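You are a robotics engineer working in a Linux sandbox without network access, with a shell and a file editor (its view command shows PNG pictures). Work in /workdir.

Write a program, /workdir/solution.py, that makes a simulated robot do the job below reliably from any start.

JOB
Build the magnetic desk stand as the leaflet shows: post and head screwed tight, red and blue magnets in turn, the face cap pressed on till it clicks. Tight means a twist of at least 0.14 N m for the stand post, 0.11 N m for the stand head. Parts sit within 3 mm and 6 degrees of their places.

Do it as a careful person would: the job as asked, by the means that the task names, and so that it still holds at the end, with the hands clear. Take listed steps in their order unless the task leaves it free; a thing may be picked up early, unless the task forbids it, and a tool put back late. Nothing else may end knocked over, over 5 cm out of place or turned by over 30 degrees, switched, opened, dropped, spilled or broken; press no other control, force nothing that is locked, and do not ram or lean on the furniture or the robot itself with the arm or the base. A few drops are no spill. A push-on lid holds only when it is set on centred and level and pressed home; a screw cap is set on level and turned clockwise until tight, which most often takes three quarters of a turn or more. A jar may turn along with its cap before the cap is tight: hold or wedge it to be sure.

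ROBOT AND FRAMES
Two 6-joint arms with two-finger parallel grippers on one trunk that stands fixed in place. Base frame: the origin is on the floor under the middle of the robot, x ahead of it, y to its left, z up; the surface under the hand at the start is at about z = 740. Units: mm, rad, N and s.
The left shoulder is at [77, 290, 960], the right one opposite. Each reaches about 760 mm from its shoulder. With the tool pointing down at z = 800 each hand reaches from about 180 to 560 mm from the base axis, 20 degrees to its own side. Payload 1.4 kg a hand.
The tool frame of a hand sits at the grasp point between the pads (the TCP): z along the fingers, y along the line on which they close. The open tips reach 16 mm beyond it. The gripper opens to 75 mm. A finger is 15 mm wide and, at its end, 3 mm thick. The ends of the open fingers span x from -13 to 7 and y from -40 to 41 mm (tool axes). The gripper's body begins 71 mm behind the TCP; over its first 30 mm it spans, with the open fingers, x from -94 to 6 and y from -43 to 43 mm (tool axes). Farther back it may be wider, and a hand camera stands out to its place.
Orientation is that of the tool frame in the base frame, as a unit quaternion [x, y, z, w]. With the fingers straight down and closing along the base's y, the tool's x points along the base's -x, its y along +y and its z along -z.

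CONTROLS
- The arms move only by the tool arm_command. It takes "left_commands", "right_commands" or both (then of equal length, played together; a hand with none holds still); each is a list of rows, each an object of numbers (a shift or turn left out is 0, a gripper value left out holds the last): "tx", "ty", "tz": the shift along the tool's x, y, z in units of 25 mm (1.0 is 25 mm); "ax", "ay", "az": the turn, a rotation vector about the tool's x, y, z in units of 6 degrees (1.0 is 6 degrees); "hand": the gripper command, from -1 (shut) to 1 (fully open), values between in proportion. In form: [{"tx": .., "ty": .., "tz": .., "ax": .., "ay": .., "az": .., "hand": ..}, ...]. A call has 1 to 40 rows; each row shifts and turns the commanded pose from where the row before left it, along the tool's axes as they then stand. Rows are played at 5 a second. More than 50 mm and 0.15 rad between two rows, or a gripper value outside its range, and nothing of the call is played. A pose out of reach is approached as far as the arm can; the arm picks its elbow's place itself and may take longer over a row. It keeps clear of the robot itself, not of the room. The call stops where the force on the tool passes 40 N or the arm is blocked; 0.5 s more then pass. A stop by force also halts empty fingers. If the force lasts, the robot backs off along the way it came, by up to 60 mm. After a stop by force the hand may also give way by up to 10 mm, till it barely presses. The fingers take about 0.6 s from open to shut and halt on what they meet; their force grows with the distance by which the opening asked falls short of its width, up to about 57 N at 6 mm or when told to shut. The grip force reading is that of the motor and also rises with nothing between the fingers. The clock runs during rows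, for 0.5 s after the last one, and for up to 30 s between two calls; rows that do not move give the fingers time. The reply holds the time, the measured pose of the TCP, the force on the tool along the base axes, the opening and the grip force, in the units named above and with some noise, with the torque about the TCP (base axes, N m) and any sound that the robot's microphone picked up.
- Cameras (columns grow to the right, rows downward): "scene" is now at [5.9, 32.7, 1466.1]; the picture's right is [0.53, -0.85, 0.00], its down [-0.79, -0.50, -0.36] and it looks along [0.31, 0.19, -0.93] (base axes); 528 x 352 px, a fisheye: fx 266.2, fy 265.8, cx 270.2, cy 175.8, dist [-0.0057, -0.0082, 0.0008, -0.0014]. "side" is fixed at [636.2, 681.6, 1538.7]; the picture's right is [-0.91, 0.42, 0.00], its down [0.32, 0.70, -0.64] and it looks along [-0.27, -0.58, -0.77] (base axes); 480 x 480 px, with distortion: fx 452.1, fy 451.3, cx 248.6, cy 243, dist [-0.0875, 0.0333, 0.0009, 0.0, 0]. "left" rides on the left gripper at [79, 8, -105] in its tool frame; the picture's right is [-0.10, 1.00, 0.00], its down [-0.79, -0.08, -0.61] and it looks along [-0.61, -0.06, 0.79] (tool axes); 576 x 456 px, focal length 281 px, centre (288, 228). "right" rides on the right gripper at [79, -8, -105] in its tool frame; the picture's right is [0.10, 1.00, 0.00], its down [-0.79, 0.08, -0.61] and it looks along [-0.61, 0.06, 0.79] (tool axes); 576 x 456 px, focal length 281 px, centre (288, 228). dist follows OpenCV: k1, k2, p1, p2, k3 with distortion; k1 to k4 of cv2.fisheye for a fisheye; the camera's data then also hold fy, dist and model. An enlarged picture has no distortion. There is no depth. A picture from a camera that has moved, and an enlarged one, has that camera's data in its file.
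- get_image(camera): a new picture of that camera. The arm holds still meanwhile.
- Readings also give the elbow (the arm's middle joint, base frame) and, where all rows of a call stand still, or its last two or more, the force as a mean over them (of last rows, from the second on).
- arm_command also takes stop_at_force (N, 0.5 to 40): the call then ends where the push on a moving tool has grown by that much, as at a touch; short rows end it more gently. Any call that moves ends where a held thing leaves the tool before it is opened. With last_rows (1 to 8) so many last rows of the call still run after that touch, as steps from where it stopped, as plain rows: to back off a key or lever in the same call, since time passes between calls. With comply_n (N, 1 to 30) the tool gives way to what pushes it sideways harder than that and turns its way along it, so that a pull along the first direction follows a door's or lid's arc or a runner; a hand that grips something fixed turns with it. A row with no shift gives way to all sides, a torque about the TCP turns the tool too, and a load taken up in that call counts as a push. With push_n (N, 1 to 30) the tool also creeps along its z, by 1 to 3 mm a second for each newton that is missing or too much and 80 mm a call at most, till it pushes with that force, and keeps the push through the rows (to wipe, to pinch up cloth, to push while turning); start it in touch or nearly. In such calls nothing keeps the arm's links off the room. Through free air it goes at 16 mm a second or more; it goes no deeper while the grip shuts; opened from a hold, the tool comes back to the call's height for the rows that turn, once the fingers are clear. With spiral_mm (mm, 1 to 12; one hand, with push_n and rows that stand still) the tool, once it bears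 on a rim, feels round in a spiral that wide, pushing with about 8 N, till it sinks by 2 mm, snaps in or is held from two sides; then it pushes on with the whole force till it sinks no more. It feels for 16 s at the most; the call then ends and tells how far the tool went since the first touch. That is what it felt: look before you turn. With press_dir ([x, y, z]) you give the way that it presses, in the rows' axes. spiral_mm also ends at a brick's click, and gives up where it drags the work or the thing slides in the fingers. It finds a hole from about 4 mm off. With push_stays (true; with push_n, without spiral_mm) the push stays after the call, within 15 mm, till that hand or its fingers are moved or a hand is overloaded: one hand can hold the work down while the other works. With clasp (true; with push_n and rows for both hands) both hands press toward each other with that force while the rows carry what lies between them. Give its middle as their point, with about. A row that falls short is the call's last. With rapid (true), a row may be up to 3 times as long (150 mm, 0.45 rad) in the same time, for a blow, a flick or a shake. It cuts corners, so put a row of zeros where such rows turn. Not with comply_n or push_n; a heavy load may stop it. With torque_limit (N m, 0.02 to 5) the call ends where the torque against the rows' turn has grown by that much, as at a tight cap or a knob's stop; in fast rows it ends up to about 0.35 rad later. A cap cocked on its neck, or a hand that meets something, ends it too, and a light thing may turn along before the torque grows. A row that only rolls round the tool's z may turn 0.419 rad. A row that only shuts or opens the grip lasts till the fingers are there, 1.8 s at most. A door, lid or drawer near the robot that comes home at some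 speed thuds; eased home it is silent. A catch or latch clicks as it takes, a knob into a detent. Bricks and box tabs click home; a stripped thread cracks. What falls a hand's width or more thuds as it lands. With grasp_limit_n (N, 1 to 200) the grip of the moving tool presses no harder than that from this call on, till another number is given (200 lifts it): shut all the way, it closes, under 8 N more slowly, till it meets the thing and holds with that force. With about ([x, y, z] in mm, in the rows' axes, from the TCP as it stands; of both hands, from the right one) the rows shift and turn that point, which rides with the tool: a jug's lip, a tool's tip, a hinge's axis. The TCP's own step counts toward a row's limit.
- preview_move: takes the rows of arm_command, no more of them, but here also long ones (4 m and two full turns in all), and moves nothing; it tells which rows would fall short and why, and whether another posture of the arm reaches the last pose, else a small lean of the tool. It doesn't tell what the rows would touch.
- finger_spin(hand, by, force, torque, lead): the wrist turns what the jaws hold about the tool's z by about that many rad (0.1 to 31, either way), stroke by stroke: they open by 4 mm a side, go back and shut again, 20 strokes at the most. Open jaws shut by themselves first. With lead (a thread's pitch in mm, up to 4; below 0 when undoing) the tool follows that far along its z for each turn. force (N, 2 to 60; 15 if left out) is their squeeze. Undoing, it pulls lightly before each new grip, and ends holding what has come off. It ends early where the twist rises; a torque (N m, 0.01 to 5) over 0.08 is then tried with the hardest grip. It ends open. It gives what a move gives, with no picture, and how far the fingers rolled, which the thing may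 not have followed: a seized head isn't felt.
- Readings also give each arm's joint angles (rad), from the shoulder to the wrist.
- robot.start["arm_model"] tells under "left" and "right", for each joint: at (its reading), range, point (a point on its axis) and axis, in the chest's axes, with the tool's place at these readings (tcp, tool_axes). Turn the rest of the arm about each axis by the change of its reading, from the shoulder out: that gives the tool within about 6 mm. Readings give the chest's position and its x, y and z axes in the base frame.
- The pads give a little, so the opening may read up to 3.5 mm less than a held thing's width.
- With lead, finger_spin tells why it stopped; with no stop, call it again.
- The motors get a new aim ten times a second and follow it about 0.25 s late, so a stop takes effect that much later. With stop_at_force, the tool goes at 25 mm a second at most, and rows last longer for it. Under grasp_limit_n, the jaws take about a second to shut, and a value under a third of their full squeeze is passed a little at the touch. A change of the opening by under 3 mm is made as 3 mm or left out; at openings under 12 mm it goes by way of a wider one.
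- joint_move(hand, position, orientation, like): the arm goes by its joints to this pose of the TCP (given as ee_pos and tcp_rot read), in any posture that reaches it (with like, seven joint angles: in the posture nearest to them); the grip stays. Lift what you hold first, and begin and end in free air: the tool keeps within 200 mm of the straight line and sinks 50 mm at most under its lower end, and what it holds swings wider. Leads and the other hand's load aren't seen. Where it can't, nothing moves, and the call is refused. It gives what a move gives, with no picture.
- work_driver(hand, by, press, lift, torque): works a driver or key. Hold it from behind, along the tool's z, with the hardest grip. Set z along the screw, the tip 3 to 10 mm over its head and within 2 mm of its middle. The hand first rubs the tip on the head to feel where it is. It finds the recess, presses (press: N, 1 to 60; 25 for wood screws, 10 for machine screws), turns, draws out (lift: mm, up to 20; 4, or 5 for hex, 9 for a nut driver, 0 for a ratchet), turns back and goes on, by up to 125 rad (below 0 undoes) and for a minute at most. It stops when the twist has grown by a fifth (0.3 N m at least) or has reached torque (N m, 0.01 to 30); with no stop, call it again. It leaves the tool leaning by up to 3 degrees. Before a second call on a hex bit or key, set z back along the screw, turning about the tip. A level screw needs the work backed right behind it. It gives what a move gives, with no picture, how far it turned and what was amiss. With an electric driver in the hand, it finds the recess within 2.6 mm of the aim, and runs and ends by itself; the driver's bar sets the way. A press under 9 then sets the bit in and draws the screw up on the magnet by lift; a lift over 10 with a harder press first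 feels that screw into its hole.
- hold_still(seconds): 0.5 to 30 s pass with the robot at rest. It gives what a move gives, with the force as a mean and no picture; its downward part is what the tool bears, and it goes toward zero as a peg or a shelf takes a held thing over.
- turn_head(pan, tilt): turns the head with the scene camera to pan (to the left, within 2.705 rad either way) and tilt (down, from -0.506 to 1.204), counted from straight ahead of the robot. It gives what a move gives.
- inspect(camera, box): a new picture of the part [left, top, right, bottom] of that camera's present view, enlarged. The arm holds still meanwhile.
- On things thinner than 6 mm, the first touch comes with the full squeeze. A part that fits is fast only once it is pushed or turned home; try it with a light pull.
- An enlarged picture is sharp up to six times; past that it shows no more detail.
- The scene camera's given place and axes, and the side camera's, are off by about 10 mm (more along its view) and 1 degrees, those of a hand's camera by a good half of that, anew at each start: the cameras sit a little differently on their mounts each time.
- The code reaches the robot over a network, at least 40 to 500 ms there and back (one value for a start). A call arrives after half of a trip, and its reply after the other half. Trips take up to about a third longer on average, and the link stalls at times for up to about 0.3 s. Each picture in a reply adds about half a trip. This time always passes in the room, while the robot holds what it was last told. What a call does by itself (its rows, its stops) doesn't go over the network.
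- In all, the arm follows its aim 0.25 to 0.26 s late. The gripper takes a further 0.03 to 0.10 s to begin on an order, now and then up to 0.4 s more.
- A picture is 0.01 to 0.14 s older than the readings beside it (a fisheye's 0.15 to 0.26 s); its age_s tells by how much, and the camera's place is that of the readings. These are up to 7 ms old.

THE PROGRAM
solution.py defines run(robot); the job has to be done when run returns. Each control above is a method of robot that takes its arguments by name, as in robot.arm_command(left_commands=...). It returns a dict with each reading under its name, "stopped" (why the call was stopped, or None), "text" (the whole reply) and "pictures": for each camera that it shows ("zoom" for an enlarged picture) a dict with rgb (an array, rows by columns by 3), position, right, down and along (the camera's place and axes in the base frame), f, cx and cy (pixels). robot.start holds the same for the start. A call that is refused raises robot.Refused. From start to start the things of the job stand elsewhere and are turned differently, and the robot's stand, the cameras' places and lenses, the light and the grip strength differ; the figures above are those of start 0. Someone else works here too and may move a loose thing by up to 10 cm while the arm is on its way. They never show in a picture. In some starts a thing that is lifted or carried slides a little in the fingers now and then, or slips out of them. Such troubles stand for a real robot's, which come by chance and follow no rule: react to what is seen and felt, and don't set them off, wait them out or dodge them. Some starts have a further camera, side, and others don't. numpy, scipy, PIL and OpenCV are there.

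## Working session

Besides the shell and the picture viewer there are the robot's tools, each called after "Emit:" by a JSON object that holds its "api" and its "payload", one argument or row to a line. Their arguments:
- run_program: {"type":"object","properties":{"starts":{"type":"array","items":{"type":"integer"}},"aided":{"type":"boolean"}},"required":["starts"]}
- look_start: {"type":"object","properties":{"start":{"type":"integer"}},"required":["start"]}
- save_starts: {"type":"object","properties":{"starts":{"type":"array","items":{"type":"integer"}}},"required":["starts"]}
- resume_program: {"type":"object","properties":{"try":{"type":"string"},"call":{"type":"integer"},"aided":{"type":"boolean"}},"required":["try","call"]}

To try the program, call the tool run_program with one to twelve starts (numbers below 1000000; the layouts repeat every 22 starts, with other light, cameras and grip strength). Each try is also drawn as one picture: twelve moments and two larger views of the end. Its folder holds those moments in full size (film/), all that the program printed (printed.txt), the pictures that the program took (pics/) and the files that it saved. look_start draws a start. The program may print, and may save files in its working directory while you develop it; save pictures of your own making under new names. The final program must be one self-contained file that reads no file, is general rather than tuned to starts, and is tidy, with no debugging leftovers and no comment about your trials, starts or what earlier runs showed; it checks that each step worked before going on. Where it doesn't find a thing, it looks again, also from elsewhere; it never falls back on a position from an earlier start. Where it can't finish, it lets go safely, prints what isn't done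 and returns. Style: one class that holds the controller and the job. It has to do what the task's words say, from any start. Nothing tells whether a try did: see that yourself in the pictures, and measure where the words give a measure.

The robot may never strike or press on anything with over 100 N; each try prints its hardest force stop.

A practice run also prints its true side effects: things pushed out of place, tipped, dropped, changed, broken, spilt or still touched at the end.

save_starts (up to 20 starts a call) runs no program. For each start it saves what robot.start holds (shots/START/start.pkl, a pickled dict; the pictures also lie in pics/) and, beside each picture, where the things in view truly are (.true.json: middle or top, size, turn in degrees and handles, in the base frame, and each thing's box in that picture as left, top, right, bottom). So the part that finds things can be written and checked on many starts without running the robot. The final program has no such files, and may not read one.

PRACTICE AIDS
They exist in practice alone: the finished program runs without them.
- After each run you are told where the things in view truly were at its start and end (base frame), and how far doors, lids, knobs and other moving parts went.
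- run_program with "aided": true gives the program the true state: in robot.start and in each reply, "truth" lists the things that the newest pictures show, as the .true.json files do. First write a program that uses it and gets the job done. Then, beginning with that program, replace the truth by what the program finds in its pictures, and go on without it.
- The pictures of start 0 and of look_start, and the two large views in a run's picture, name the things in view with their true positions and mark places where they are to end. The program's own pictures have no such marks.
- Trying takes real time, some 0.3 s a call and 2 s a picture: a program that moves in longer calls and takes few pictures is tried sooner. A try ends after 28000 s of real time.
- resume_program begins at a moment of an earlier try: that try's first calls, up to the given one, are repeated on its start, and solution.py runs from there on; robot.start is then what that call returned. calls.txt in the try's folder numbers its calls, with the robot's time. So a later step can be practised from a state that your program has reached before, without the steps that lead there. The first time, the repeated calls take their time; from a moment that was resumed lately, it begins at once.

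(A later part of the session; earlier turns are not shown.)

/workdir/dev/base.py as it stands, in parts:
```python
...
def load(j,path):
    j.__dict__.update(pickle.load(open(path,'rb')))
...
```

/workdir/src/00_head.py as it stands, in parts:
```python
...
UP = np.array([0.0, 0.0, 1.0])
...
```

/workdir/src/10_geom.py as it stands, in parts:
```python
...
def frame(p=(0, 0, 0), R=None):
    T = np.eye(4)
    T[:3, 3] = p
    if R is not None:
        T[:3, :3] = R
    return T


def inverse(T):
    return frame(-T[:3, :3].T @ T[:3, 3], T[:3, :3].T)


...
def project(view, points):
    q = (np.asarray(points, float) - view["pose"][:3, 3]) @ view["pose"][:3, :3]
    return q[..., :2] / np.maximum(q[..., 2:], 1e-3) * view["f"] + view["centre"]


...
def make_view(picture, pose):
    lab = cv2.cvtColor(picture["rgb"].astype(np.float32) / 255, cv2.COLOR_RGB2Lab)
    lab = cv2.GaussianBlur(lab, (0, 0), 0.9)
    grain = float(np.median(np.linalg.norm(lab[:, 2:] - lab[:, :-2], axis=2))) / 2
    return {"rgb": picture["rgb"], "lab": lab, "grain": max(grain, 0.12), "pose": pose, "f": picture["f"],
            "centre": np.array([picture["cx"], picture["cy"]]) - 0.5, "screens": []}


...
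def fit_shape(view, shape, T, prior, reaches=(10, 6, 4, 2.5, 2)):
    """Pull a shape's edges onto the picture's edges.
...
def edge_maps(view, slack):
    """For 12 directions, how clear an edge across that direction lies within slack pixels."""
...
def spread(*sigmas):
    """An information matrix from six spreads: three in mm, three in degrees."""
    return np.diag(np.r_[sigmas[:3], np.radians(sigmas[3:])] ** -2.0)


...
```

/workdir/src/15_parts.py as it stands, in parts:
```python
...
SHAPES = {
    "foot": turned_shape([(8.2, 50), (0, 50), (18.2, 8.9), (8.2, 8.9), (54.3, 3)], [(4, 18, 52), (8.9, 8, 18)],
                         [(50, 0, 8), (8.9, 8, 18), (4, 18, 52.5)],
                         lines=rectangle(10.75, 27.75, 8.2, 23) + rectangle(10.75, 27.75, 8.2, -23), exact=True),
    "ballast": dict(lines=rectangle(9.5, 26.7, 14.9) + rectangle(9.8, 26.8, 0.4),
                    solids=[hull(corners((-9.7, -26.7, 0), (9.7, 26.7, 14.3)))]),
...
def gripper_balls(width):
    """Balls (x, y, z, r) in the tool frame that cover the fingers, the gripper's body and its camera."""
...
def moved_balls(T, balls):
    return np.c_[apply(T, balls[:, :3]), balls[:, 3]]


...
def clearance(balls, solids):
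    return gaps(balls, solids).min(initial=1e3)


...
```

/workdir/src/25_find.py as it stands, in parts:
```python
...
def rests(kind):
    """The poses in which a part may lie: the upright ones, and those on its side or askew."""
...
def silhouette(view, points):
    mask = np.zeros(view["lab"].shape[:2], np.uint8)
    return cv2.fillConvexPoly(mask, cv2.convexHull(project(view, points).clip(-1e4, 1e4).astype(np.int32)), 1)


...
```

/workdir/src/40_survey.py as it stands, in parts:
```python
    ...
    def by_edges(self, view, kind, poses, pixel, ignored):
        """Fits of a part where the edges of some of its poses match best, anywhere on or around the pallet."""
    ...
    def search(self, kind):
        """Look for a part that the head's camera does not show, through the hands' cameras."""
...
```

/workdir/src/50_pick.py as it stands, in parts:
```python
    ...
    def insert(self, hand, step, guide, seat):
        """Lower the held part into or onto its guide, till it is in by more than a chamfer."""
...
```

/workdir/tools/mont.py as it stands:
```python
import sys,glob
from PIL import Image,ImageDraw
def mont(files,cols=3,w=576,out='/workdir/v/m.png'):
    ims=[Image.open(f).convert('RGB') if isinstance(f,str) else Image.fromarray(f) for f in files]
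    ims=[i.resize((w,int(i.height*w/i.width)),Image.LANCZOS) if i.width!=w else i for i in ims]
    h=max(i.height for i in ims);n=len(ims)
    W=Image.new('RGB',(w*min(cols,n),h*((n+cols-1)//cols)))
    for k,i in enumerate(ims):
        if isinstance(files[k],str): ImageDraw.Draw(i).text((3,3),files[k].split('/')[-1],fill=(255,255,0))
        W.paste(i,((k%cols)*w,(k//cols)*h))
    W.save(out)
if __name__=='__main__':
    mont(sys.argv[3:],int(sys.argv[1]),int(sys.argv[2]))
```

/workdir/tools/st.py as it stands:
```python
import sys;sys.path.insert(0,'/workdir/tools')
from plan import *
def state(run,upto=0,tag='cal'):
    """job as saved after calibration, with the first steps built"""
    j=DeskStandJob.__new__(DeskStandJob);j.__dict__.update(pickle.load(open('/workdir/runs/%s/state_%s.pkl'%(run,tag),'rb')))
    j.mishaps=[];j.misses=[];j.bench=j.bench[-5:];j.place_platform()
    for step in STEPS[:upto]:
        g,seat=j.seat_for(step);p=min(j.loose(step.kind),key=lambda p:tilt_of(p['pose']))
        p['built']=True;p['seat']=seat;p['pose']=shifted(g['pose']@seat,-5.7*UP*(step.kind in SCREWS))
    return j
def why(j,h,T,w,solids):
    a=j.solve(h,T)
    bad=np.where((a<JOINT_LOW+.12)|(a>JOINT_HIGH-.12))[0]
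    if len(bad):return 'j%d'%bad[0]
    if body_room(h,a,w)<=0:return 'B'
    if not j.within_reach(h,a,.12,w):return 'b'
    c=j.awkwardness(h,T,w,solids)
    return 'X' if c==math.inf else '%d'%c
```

```bash
cd /workdir && awk '/BUILT 7/{p=1} p' runs/043_start94/log.txt | sed 's/  */ /g' | grep -vE '^ ?see|steer miss' | cut -c1-175 | head -75
```

```text
BUILT 7 red # 706
 trim 12 None [ 1.47 -1.3 2.27]
PICK red left cost 32.74 pitch -45 lean 12 at [371. 152. 746.] calls 19 open 10.70 grasp [-4.12 -0. 22.41] # 728
 release red z -0.9 [-0.6, 0.1, 1.2]
SETDOWN left [442.73 416.96 753.22] # 737
PICK red left cost 14.75 pitch 35 lean 0 at [446. 420. 752.] calls 13 open 10.70 grasp [ 8.75 -0. 22.61] # 754
 watch v114 red 0.88 stand 0.86 head 0.89 guide [ 0.03 0. -0.32] held [-0.57 -2.07 26.58 -0.5 -1.6 0.2 ] grasp [ 8.01 0. 22.49]
 watch v115 red 0.82 stand 0.84 head 0.87 guide [-0.03 0.05 -0.02] held [-1.27 -2.15 8.55 0.02 -0.06 0.04] grasp [ 7.98 0.01 22.55]
 watch v116 red 0.87 stand 0.83 head 0.86 guide [-0.01 0.02 -0.9 ] held [-0.22 -0.74 3.45 0.56 0.25 0.29] grasp [ 7.96 0.01 22.58]
 wiggle 1 red sank 3.7 of 1.6 [-5.6, 2.7, 2.6]
 watch v117 red 0.85 stand 0.80 head 0.83 guide [ 0.03 0.01 -1.25] held [-0.14 0.77 0.36 0.4 0.31 0.29] grasp [ 7.6 -0.04 22.45]
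 release red z 147.5 [-7.5, 2.1, 1.4]
SITS True red v118 stand 0.84 head 0.87 red 0.84 [0.37 0.09 0.29 0.03 0.22 0. ] foot [573.32 91.3 ] 0.12 []
BUILT 8 red # 774
PICK blue left cost 33.87 pitch 35 lean 0 at [ 429. -169. 752.] calls 10 open 10.70 grasp [ 9.27 -0. 23.94] # 787
 watch v121 red 0.84 stand 0.80 head 0.85 guide [ 0.03 0.06 -0.33] held [ 1.15 -2.6 27.51 -1.09 -1.96 -0.48] grasp [ 8.25 -0.06 23.57]
 watch v122 red 0.83 stand 0.72 head 0.78 guide [-0.09 0.01 0.44] held [ 0.02 -0.23 11.56 0.03 -0.43 -0.11] grasp [ 8.36 -0.02 23.45]
 watch v123 red 0.88 stand 0.66 head 0.72 guide [-0.05 0.01 -0.49] held [-0.44 0.25 0.37 0.61 0.14 -0.09] grasp [ 8.27 -0.02 23.4 ]
 release blue z 147.4 [-3.4, 1.6, 1.8]
SITS True blue v124 stand 0.70 head 0.81 red 0.77 [ 0.13 0.27 0.3 -0.04 -0.18 0. ] foot [573.89 92.83] 0.31 []
BUILT 9 blue # 806
PICK blue right cost 26.84 pitch 50 lean 0 at [663. -93. 752.] calls 15 open 10.70 grasp [11.74 0. 21.97] # 829
 release blue z 0.2 [0.3, 0.2, 0.9]
SETDOWN right [444.56 237.1 752. ] # 840
PICK blue left cost 27.83 pitch 35 lean 0 at [445. 238. 752.] calls 11 open 10.70 grasp [ 8.4 0. 23.18] # 856
 watch v131 red 0.84 stand 0.78 head 0.87 guide [-0.01 0.04 -0.34] held [ 2.86 3.85 28.08 -0.76 -1.71 0.23] grasp [ 7.82 -0.05 23.05]
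 watch v132 red 0.83 stand 0.69 head 0.81 guide [-0.16 0.01 0.82] held [-0.04 -1.02 12.92 -0.84 -0.04 -0.46] grasp [ 7.84 -0.01 23.03]
 watch v133 red 0.79 stand 0.65 head 0.78 guide [-0.1 0.01 -0.61] held [ 0.06 0.09 3.1 -0.21 -1.01 -0.24] grasp [ 7.73 0.01 22.95]
 wiggle 1 blue sank 3.1 of 1.6 [-1.4, 0.4, 3.0]
 watch v134 red 0.76 stand 0.63 head 0.75 guide [-0.02 0.01 -0.85] held [-0.02 0.26 0.38 -0. -0.1 -0.27] grasp [ 7.53 0.01 22.91]
 release blue z 147.5 [-3.3, 2.0, 1.3]
SITS True blue v135 stand 0.71 head 0.81 red 0.82 [0.06 0.19 0.45 0.18 0.04 0. ] foot [572.93 90.3 ] 0.18 []
BUILT 10 blue # 874
 trim 12 None [ 1.53 -2.2 3.17]
PICK blue left cost 34.71 pitch -40 lean 0 at [376. 41. 746.] calls 18 open 10.70 grasp [-2.9 -0. 23.45] # 895
 release blue z -1.6 [-2.9, -1.4, 1.2]
SETDOWN left [442.73 417.09 752. ] # 904
PICK blue left cost 34.71 pitch 35 lean 0 at [442. 419. 752.] calls 14 open 10.70 grasp [ 8.41 -0. 22.85] # 922
 watch v141 red 0.84 stand 0.79 head 0.86 guide [-0.02 0.01 0.04] held [ 3.21 -0.58 27.25 -0.93 -1.64 0.51] grasp [ 7.66 -0.04 22.64]
 watch v142 red 0.81 stand 0.74 head 0.83 guide [-0.05 0.04 0.55] held [ 1.59 1.21 13.33 -0.01 0.22 0.34] grasp [ 7.68 -0.07 22.63]
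 watch v143 red 0.83 stand 0.67 head 0.77 guide [-0.03 0.1 -0.61] held [-1.28 -0.7 3.41 -0.42 1.48 -0.12] grasp [ 7.64 -0.06 22.64]
 wiggle 1 blue sank 3.5 of 1.6 [1.4, -0.6, 4.6]
 watch v144 red 0.80 stand 0.66 head 0.75 guide [ 0.01 0.05 -0.95] held [-0.33 0.14 0.38 -0.26 0.78 0.1 ] grasp [ 7.44 -0.06 22.56]
 release blue z 147.7 [-3.4, -0.1, 0.5]
SITS True blue v145 stand 0.65 head 0.80 red 0.83 [ 0.04 -0.01 0.36 0.21 0.02 -0. ] foot [572.09 87.33] 0.03 []
BUILT 11 blue # 947
SITS True red v146 stand 0.68 head 0.82 red 0.79 [-0.24 -0.17 0.47 -0.21 -0.23 -0. ] foot [572.86 88.47] -0.03 []
SITS True red v147 stand 0.71 head 0.83 red 0.80 [-0.22 -0.2 0.39 -0.12 -0.12 -0.01] foot [572.81 88.47] -0.04 []
SITS False red v148 stand 0.78 head 0.83 red 0.32 [ 0.01 0.03 2.94 -0.25 0.47 -0.01] foot [572.84 88.45] -0.06 []
SITS False red v149 stand 0.71 head 0.84 red 0.73 [-10.84 1.43 -3.8 0.85 -2.96 -0.02] foot [572.75 89.64] 0.12 []
SITS False red v150 stand 0.65 head 0.74 red 0.43 [ 0.82 5.6 -4.77 1.59 2. -0.06] foot [573.17 89.88] 0.23 []
TROUBLE the red does not sit right v150 stand 0.65 head 0.74 red 0.43
STOCK v152 cap(699,-191)t15 red(589,79)t89 # 968
PICK red left cost 39.47 pitch 30 lean 0 at [556. 83. 900.] calls 12 open 10.70 grasp [ 7.56 0. 22.49] # 990
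 release red z -0.7 [-2.5, -1.4, 3.1]
SETDOWN left [442.73 417.09 752. ] # 998
PICK red left cost 39.47 pitch 40 lean 0 at [442. 417. 752.] calls 12 open 10.70 grasp [ 8.73 0. 22.26] # 1013
 watch v160 red 0.83 stand 0.72 head 0.81 guide [-0.06 0.06 -0.08] held [-2.23 0.46 26.31 -0.67 -1.18 -0.19] grasp [ 8.12 -0. 22.12]
 watch v161 red 0.78 stand 0.64 head 0.76 guide [-0.21 0.21 1.02] held [ 0.47 0.26 12.66 -0.1 -0.68 0. ] grasp [ 8.12 -0.01 22.08]
 watch v162 red 0.76 stand 0.64 head 0.75 guide [-0.12 0.2 -1.01] held [ 0.99 -0.54 12.27 -0.26 -0.84 -0.08] grasp [ 8.11 -0. 22.07]
 wiggle 8 red sank 7.6 of 10.2 [1.7, -0.1, 4.8]
 watch v163 red 0.64 stand 0.59 head 0.74 guide [-0.14 0.14 -0.59] held [11.22 1.15 4.32 0.12 -0.47 0.94] grasp [ 8.02 -0.02 22.07]
 watch v164 red 0.83 stand 0.70 head 0.80 guide [-0.31 0.09 1.94] held [ 9.48 2.47 21.53 0.04 -1.22 0.47] grasp [ 8.03 -0.01 22.11]
 watch v165 red 0.82 stand 0.64 head 0.77 guide [-0.24 0.12 0.93] held [ 0.95 0.49 16.56 -0.21 0.93 0.01] grasp [ 8.05 0.02 22.09]
 watch v166 red 0.81 stand 0.62 head 0.78 guide [-0.13 0.1 -1.24] held [-0.1 -0.2 13.4 -0.26 1.28 -0.17] grasp [ 8.09 0.01 22.05]
 wiggle 8 red sank 8.4 of 11.3 [2.3, -1.4, 4.4]
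 watch v167 red 0.58 stand 0.51 head 0.69 guide [ 0.09 0.07 -0.39] held [ 5.03 -0.56 4.45 0.11 3.43 3.51] grasp [ 7.7 -0.04 21.95]
 watch v168 red 0.80 stand 0.60 head 0.74 guide [-0.2 0.03 1.83] held [ 4.33 0.07 22.77 -0.25 2.54 3.06] grasp [ 7.76 -0.02 21.95]
 watch v169 red 0.48 stand 0.51 head 0.67 guide [-0.11 0.11 0.99] held [1.04 1.24 8.08 1.35 4.19 1.08] grasp [ 7.72 -0.04 21.93]
 watch v170 red 0.59 stand 0.52 head 0.68 guide [ 0.06 0.09 -0.38] held [ 1.23 -0.66 3.39 1.06 4.37 0.76] grasp [ 7.73 -0.02 21.92]
 wiggle 4 red sank 2.3 of 1.6 [-5.1, 2.7, 2.6]
 watch v171 red 0.80 stand 0.50 head 0.67 guide [ 0.11 0.07 -1.13] held [1.04 0.41 1.86 2.02 4.8 0.82] grasp [ 7.72 -0.03 21.92]
 release red z 149.1 [-1.1, 0.3, 2.8]
SITS True red v172 stand 0.52 head 0.73 red 0.65 [-0.21 -0.36 0.28 0.25 -0.03 -0. ] foot [575.19 87.3 ] -2.49 []
BUILT 11 blue # 1083
```

```bash
cd /workdir && d=runs/043_start94/v; python3 tools/mont.py 4 400 $d/146.jpg $d/147.jpg $d/148.jpg $d/150.jpg $d/171.jpg $d/172.jpg $d/173.jpg $d/175.jpg $d/198.jpg $d/199.jpg $d/200.jpg $d/202.jpg
```

```text
(no output)
```

View /workdir/v/m.png

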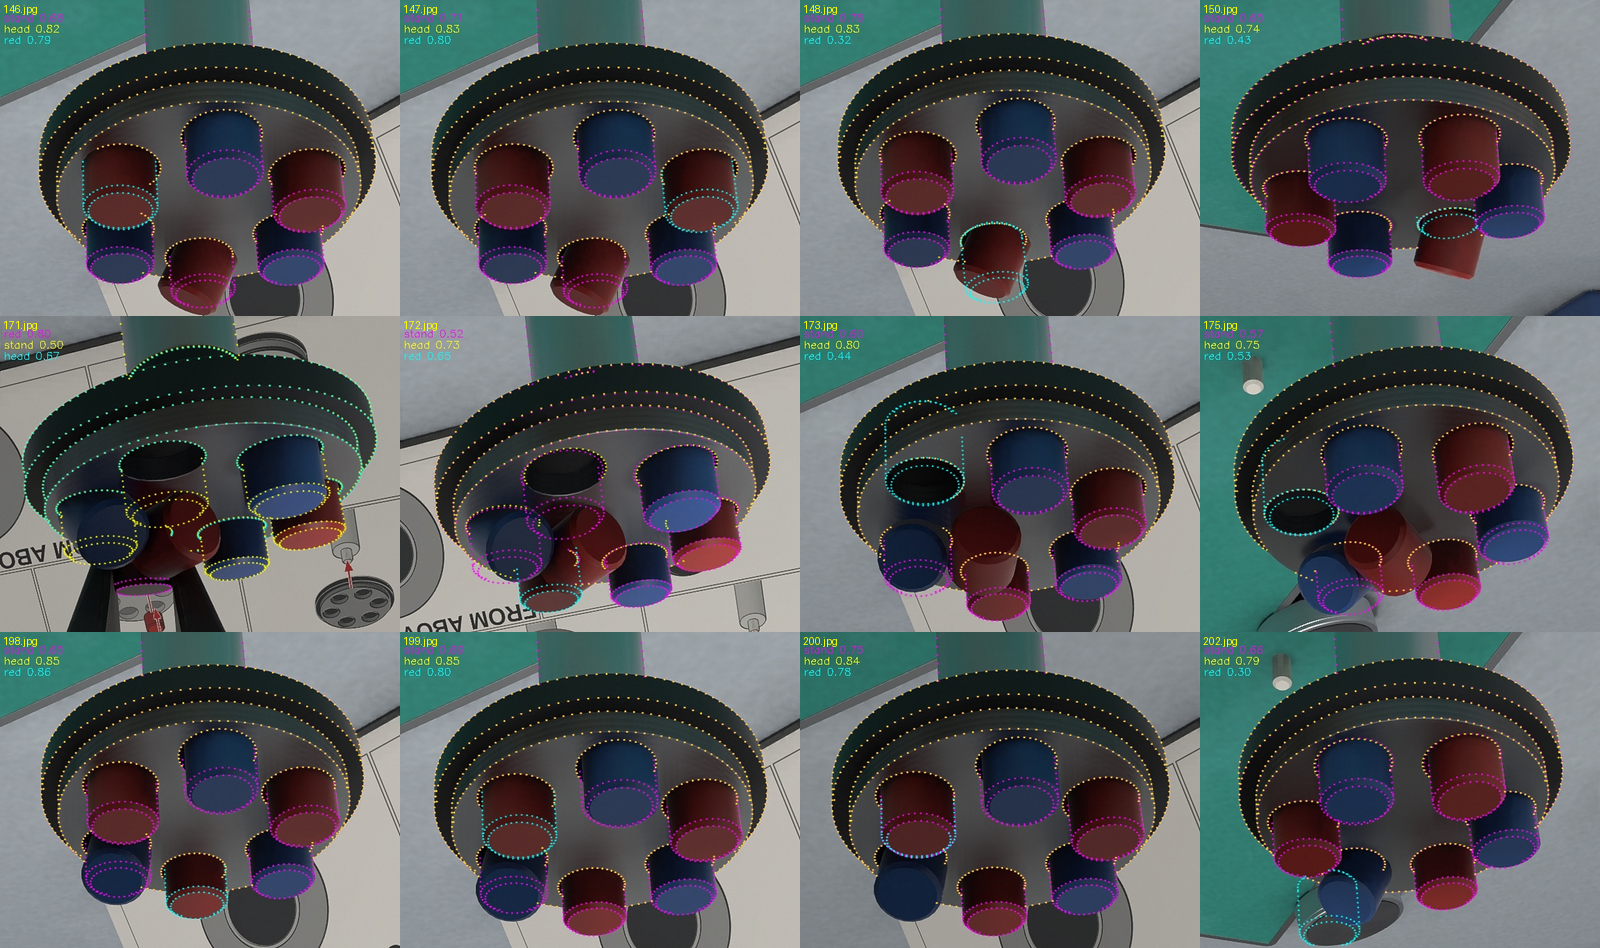

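```bash
cd /workdir && awk '/does not sit right v150/{p=1} p' runs/043_start94/log.txt | sed 's/  */ /g' | grep -E '^ ?see|STOCK|TROUBLE|PICK' | cut -c1-130 | head -48; d=runs/043_start94/v; python3 tools/mont.py 4 400 $d/153.jpg $d/154.jpg $d/178.jpg $d/179.jpg $d/182.jpg $d/205.jpg $d/208.jpg $d/209.jpg
```

```text
TROUBLE the red does not sit right v150 stand 0.65 head 0.74 red 0.43
STOCK v152 cap(699,-191)t15 red(589,79)t89 # 968
 see v153 red 0.41 red 0.85 [570.86 72.09 900.63] tilt 0.13
 see v154 red 0.86 [556.3 83.41 900.05] tilt 0.33
 see v155 red 0.84 [555.79 83.41 900.3 ] tilt 0.26
 see v156 red 0.81 [555.88 83.09 900.03] tilt 0.11
PICK red left cost 39.47 pitch 30 lean 0 at [556. 83. 900.] calls 12 open 10.70 grasp [ 7.56 0. 22.49] # 990
 see v158 red 0.84 red 0.39 red 0.34 [442.72 413.52 751.89] tilt 0.01
 see v159 red 0.83 [442.86 413.87 752.26] tilt 0.10
PICK red left cost 39.47 pitch 40 lean 0 at [442. 417. 752.] calls 12 open 10.70 grasp [ 8.73 0. 22.26] # 1013
TROUBLE the red does not sit right v175 stand 0.57 head 0.75 red 0.53
STOCK v177 cap(700,-191)t13 red(576,80)t89 # 1103
 see v178 red 0.77 [577.13 81.17 909.98] tilt 90.15
TROUBLE the red is not where it was v179 red 0.83
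STOCK v181 cap(700,-191)t15 red(577,83)t89 # 1121
 see v182 red 0.80 [577.65 80.81 909.86] tilt 90.38
 see v183 red 0.77 [577.25 79.02 911. ] tilt 90.54
 see v184 red 0.71 [576.76 78.82 909.77] tilt 90.46
PICK red left cost 56.53 pitch -50 lean 90 at [578. 81. 910.] calls 16 open 10.40 grasp [-4.99 -0. 23.05] # 1143
 see v186 red 0.91 [469.95 191.03 758.26] tilt 90.00
 see v187 red 0.89 red 0.29 [470.81 191.35 758.09] tilt 90.00
 see v188 red 0.88 [471.17 191.04 758.26] tilt 90.00
PICK red left cost 32.66 pitch -45 lean 12 at [470. 191. 758.] calls 22 open 10.70 grasp [-4.73 0. 22.97] # 1178
 see v190 red 0.85 red 0.41 [443.81 417.57 751.74] tilt 0.05
 see v191 red 0.84 [443.87 417.77 751.83] tilt 0.09
PICK red left cost 32.66 pitch 30 lean 0 at [443. 417. 752.] calls 10 open 10.70 grasp [ 7.08 0. 23.41] # 1201
TROUBLE the blue does not sit right v202 stand 0.66 head 0.79 red 0.30
STOCK v204 cap(700,-191)t15 blue(568,70) # 1248
TROUBLE the blue is not where it was v205 red 0.89
STOCK v207 cap(700,-191)t15 blue(568,70) # 1262
 see v208 red 0.85 [558.63 80.79 900.4 ] tilt 0.26
 see v209 red 0.85 [558.87 98.87 899.99] tilt 0.13
 see v210 red 0.94 [559.14 97.23 900.3 ] tilt 0.41
 see v211 red 0.86 [559.09 97.39 900.18] tilt 0.39
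PICK blue left cost 30.26 pitch 40 lean 0 at [559. 99. 900.] calls 19 open 10.70 grasp [10.57 -0. 23.3 ] # 1292
 see v213 red 0.84 red 0.40 [444.95 418.81 751.88] tilt 0.04
 see v214 red 0.80 [444.27 420.89 752.05] tilt 0.14
PICK blue left cost 30.25 pitch 35 lean 0 at [445. 418. 752.] calls 9 open 10.70 grasp [ 7.89 0. 22.75] # 1312
TROUBLE the blue does not go in v227 red 0.86 stand 0.55 head 0.78
STOCK v230 cap(700,-191)t15 blue(442,418) # 1391
 see v231 red 0.83 red 0.38 red 0.37 [443.93 417.18 751.86] tilt 0.05
 see v232 red 0.84 [443.92 417.55 752. ] tilt 0.14
PICK blue left cost 40.20 pitch 35 lean 0 at [443. 418. 752.] calls 8 open 10.70 grasp [ 8.2 0. 22.61] # 1402
TROUBLE the blue does not sit right v246 stand 0.71 head 0.83 red 0.41
STOCK v248 cap(700,-191)t13 blue(550,-52)t89 # 1476
 see v249 red 0.81 [553.9 -42.16 757.45] tilt 90.00
 see v250 red 0.78 [553.3 -42.31 756.8 ] tilt 90.00
PICK blue right cost 36.07 pitch -45 lean 12 at [553. -41. 758.] calls 15 open 10.40 grasp [-5.7 -0. 22.52] # 1494
```

View /workdir/v/m.png

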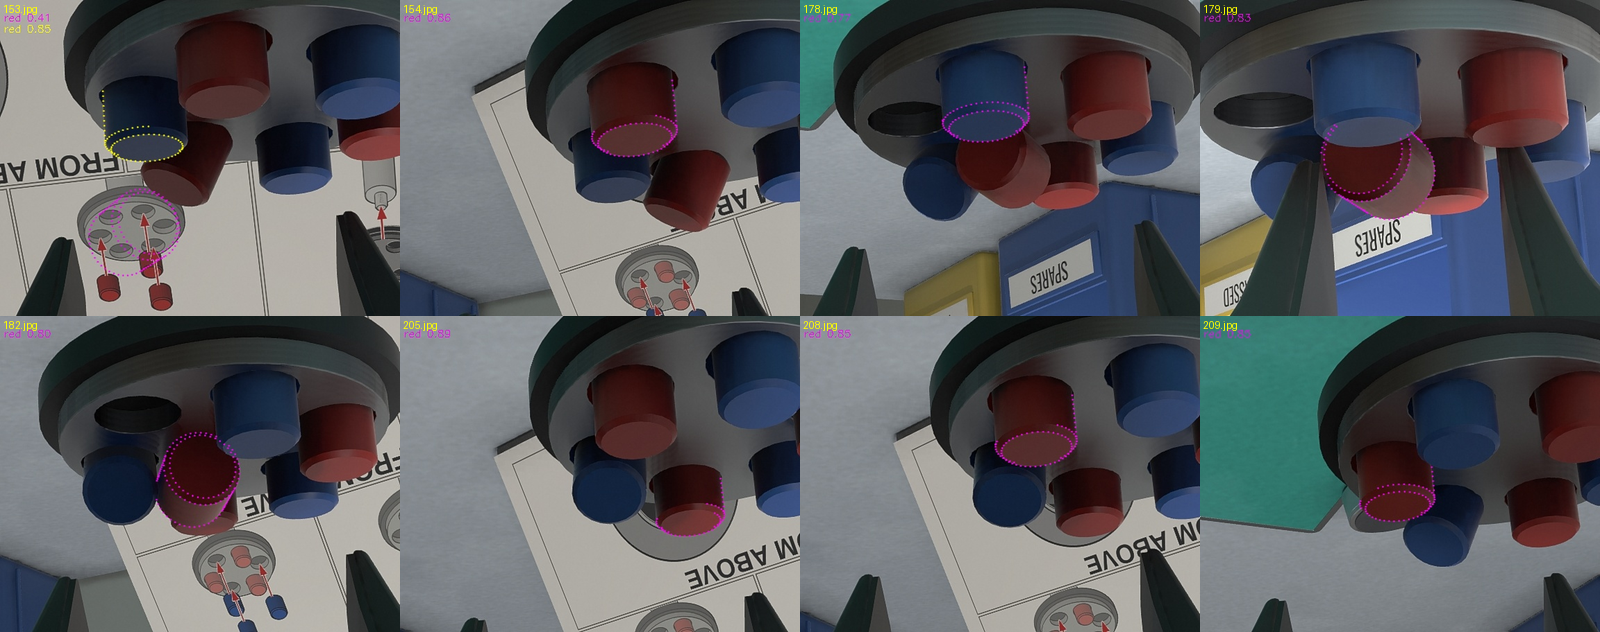

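```bash
cd /workdir && d=runs/043_start94/v; python3 tools/mont.py 4 400 $d/123.jpg $d/124.jpg $d/133.jpg $d/134.jpg $d/135.jpg $d/143.jpg $d/144.jpg $d/145.jpg
```

```text
(no output)
```

View /workdir/v/m.png

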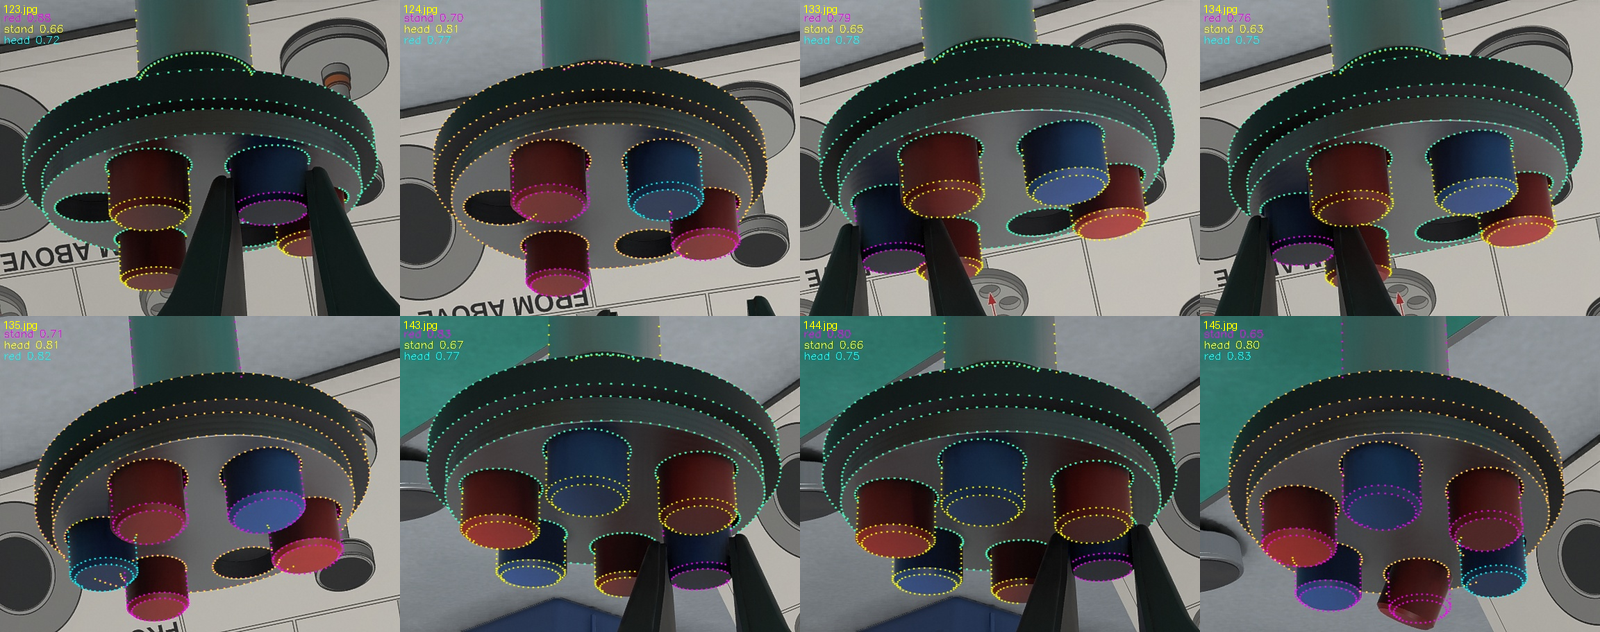

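```bash
cd /workdir && cat > /tmp/room.py <<'E'
import sys,re;sys.path.insert(0,'/workdir/tools')
from st import *
rows=[]
for d in sorted(glob.glob('/workdir/runs/0[34][1389]_start*')):
    if d.split('/')[-1]<'038':continue
    try:j=pickle.load(open(d+'/state_cal.pkl','rb'))
    except Exception:continue
    L=open(d+'/log.txt').read().split('\n')
    for i,l in enumerate(L):
        if l.startswith(' release blue') and L[i-1].startswith(' watch'):
            n=int(re.search(r'v(\d+)',L[i-1])[1]);v=pickle.load(open(d+'/v/%03d.pkl'%n,'rb'))
            f=[f for f in v['fits'].values() if f[0]=='red'][0]
            T=v['pose']@inverse(j['lens'][v['hand']])
            mags=[s for s in f[4][4:] if len(s)==26 and abs(s[0,3]+s[12,3])<13 and 905<s[24,3]<915]
            rows.append([clearance(moved_balls(T,gripper_balls(12+2*p)),mags) for p in(0,2,3,4)]+[d[-12:],n,round(math.degrees(math.acos(-T[2,2])))])
rows.sort(key=lambda r:r[3]);print(len(rows))
for r in rows[:22]+rows[30::8]:print(np.round(r[:4],1),*r[4:])
E
OMP_NUM_THREADS=1 python3 /tmp/room.py
```

```text
70
[ 2.1  0.4 -0.4 -1.4] /039_start48 132 29
[ 2.4  1.  -0.  -1. ] /038_start25 148 25
[ 2.6  0.9  0.2 -0.8] /039_start43 136 30
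[ 2.3  0.8 -0.2 -0.7] /043_start94 123 34
[ 2.9  1.1  0.4 -0.6] /039_start41 135 14
[ 1.5  0.2  0.1 -0.6] /043_start94 144 34
[ 1.4  1.3  0.4 -0.6] /039_start42 149 39
[ 2.7  1.   0.  -0.5] /043_start94 256 30
[ 3.   1.1  0.5 -0.4] /041_start72 129 33
[-0.4 -0.3 -0.4 -0.4] /038_start39 141 29
[ 3.1  1.1  0.7 -0.2] /041_start72 180 35
[0.3 0.2 0.1 0.2] /041_start67 140 36
[2.8 1.9 0.9 0.3] /041_start78 133 29
[0.4 0.8 0.5 0.4] /039_start43 130 40
[0.5 0.5 0.7 0.5] /041_start81 162 15
[0.7 0.7 0.7 0.7] /041_start68 131 29
[0.8 0.8 0.8 0.8] /039_start43 142 29
[0.8 0.8 0.8 0.8] /039_start48 139 28
[1.3 1.3 1.2 1.2] /043_start93 139 25
[1.3 1.7 1.4 1.3] /038_start25 142 24
[1.4 1.1 1.3 1.4] /038_start45 133 20
[1.5 1.4 1.3 1.5] /043_start90 133 10
[1.9 1.9 1.9 1.9] /039_start40 129 9
[2. 2. 2. 2.] /043_start93 145 24
[2.3 2.2 2.3 2.3] /039_start48 126 18
[2.8 2.7 2.6 2.7] /043_start90 140 25
[3.  3.  2.9 3. ] /038_start39 158 9
```

```bash
cd /workdir && cat tools/restock.py; cat > /tmp/post.py <<'E'
import sys;sys.path.insert(0,'/workdir/tools')
from st import *
run='043_start100'
for n in(1,11,21):
    j=state(run,0)
    v=pickle.load(open('/workdir/runs/%s/v/%03d.pkl'%(run,n),'rb'))
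    view=make_view({'rgb':cv2.imdecode(v['png'],1),'f':v['f'],'cx':v['centre'][0]+.5,'cy':v['centre'][1]+.5},v['pose'])
    T=frame((583,128,752));pixel=np.linalg.norm(T[:3,3]-view['pose'][:3,3])/view['f']
    print(n,'fit',fit_shape(view,SHAPES['post'],T,(T,spread(6,6,4,6,6,15)),(7,5,4,3,2,2))[2],view['grain'])
    maps=edge_maps(view,2);side=int(70/pixel);den=np.sort([cv2.blur(m,(side,side)) for m in maps[::2]],0)
    for z in(10,45,80):
        p=project(view,T[:3,3]+z*UP).astype(int);print('  ',z,den[:,p[1],p[0]].round(3))
    for f in sorted(j.by_edges(view,'post',rests('post')[0],pixel,silhouette(view,j.leaflet)),key=lambda f:-f[2])[:3]:print('  ',f[0][:3,3],f[2])
E
OMP_NUM_THREADS=1 python3 /tmp/post.py
```

```text
import sys,re;sys.path.insert(0,'/workdir/tools')
from st import *
def restock(run,i,upto):
    j=state(run,upto);v=load_view(run,i)
    if upto or i>3:j.see_stand(v,j.foot,110)
    j.parts=j.built() if upto or i>3 else []
    if not j.parts:j.foot=None
    t=time.time();j.take_stock(v)
    return j,v,time.time()-t
if __name__=='__main__':
    for a in sys.argv[2:]:
        run,i,u=a.split(':');j,v,t=restock(run,int(i),int(u))
        print(a,' '.join('%s%s%s'%(p['kind'],tuple(int(x) for x in middle_of(p['kind'],p['pose'])[:2]),'t%d'%(tilt_of(p['pose'])/DEG) if tilt_of(p['pose'])>.1 else '') for p in j.loose() if re.match(sys.argv[1],p['kind'])),len(j.loose()),'%.0fs'%t,flush=True)
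1 fit 0.5797813974369856 0.36916953325271606
   10 [0.02 0.03 0.03 0.04 0.05 0.06]
   45 [0.04 0.06 0.06 0.09 0.11 0.15]
   80 [0.03 0.05 0.06 0.08 0.1  0.15]
   [581.8  127.89 752.38] 0.5824071586767465
   [632.99 447.72 739.73] 0.3602914067790139
   [ 502.38 -195.84  751.92] 0.29233555814728385
11 fit 0.5922208012252377 0.36920374631881714
   10 [0.02 0.03 0.03 0.03 0.05 0.06]
   45 [0.04 0.06 0.06 0.09 0.11 0.15]
   80 [0.03 0.05 0.06 0.07 0.1  0.15]
   [634.75 443.67 740.02] 0.3789119981249224
   [393.31 231.36 752.32] 0.3678164920822086
   [ 502.19 -196.26  751.93] 0.305480503197974
21 fit 0.582818846209986 0.3680957853794098
   10 [0.02 0.03 0.03 0.03 0.05 0.06]
   45 [0.04 0.06 0.06 0.09 0.11 0.15]
   80 [0.04 0.05 0.05 0.08 0.1  0.15]
   [393.52 231.17 752.34] 0.3750950158495764
   [633.31 447.88 739.85] 0.3297592080960138
   [ 510.72 -166.21  751.89] 0.2952938395284061
```

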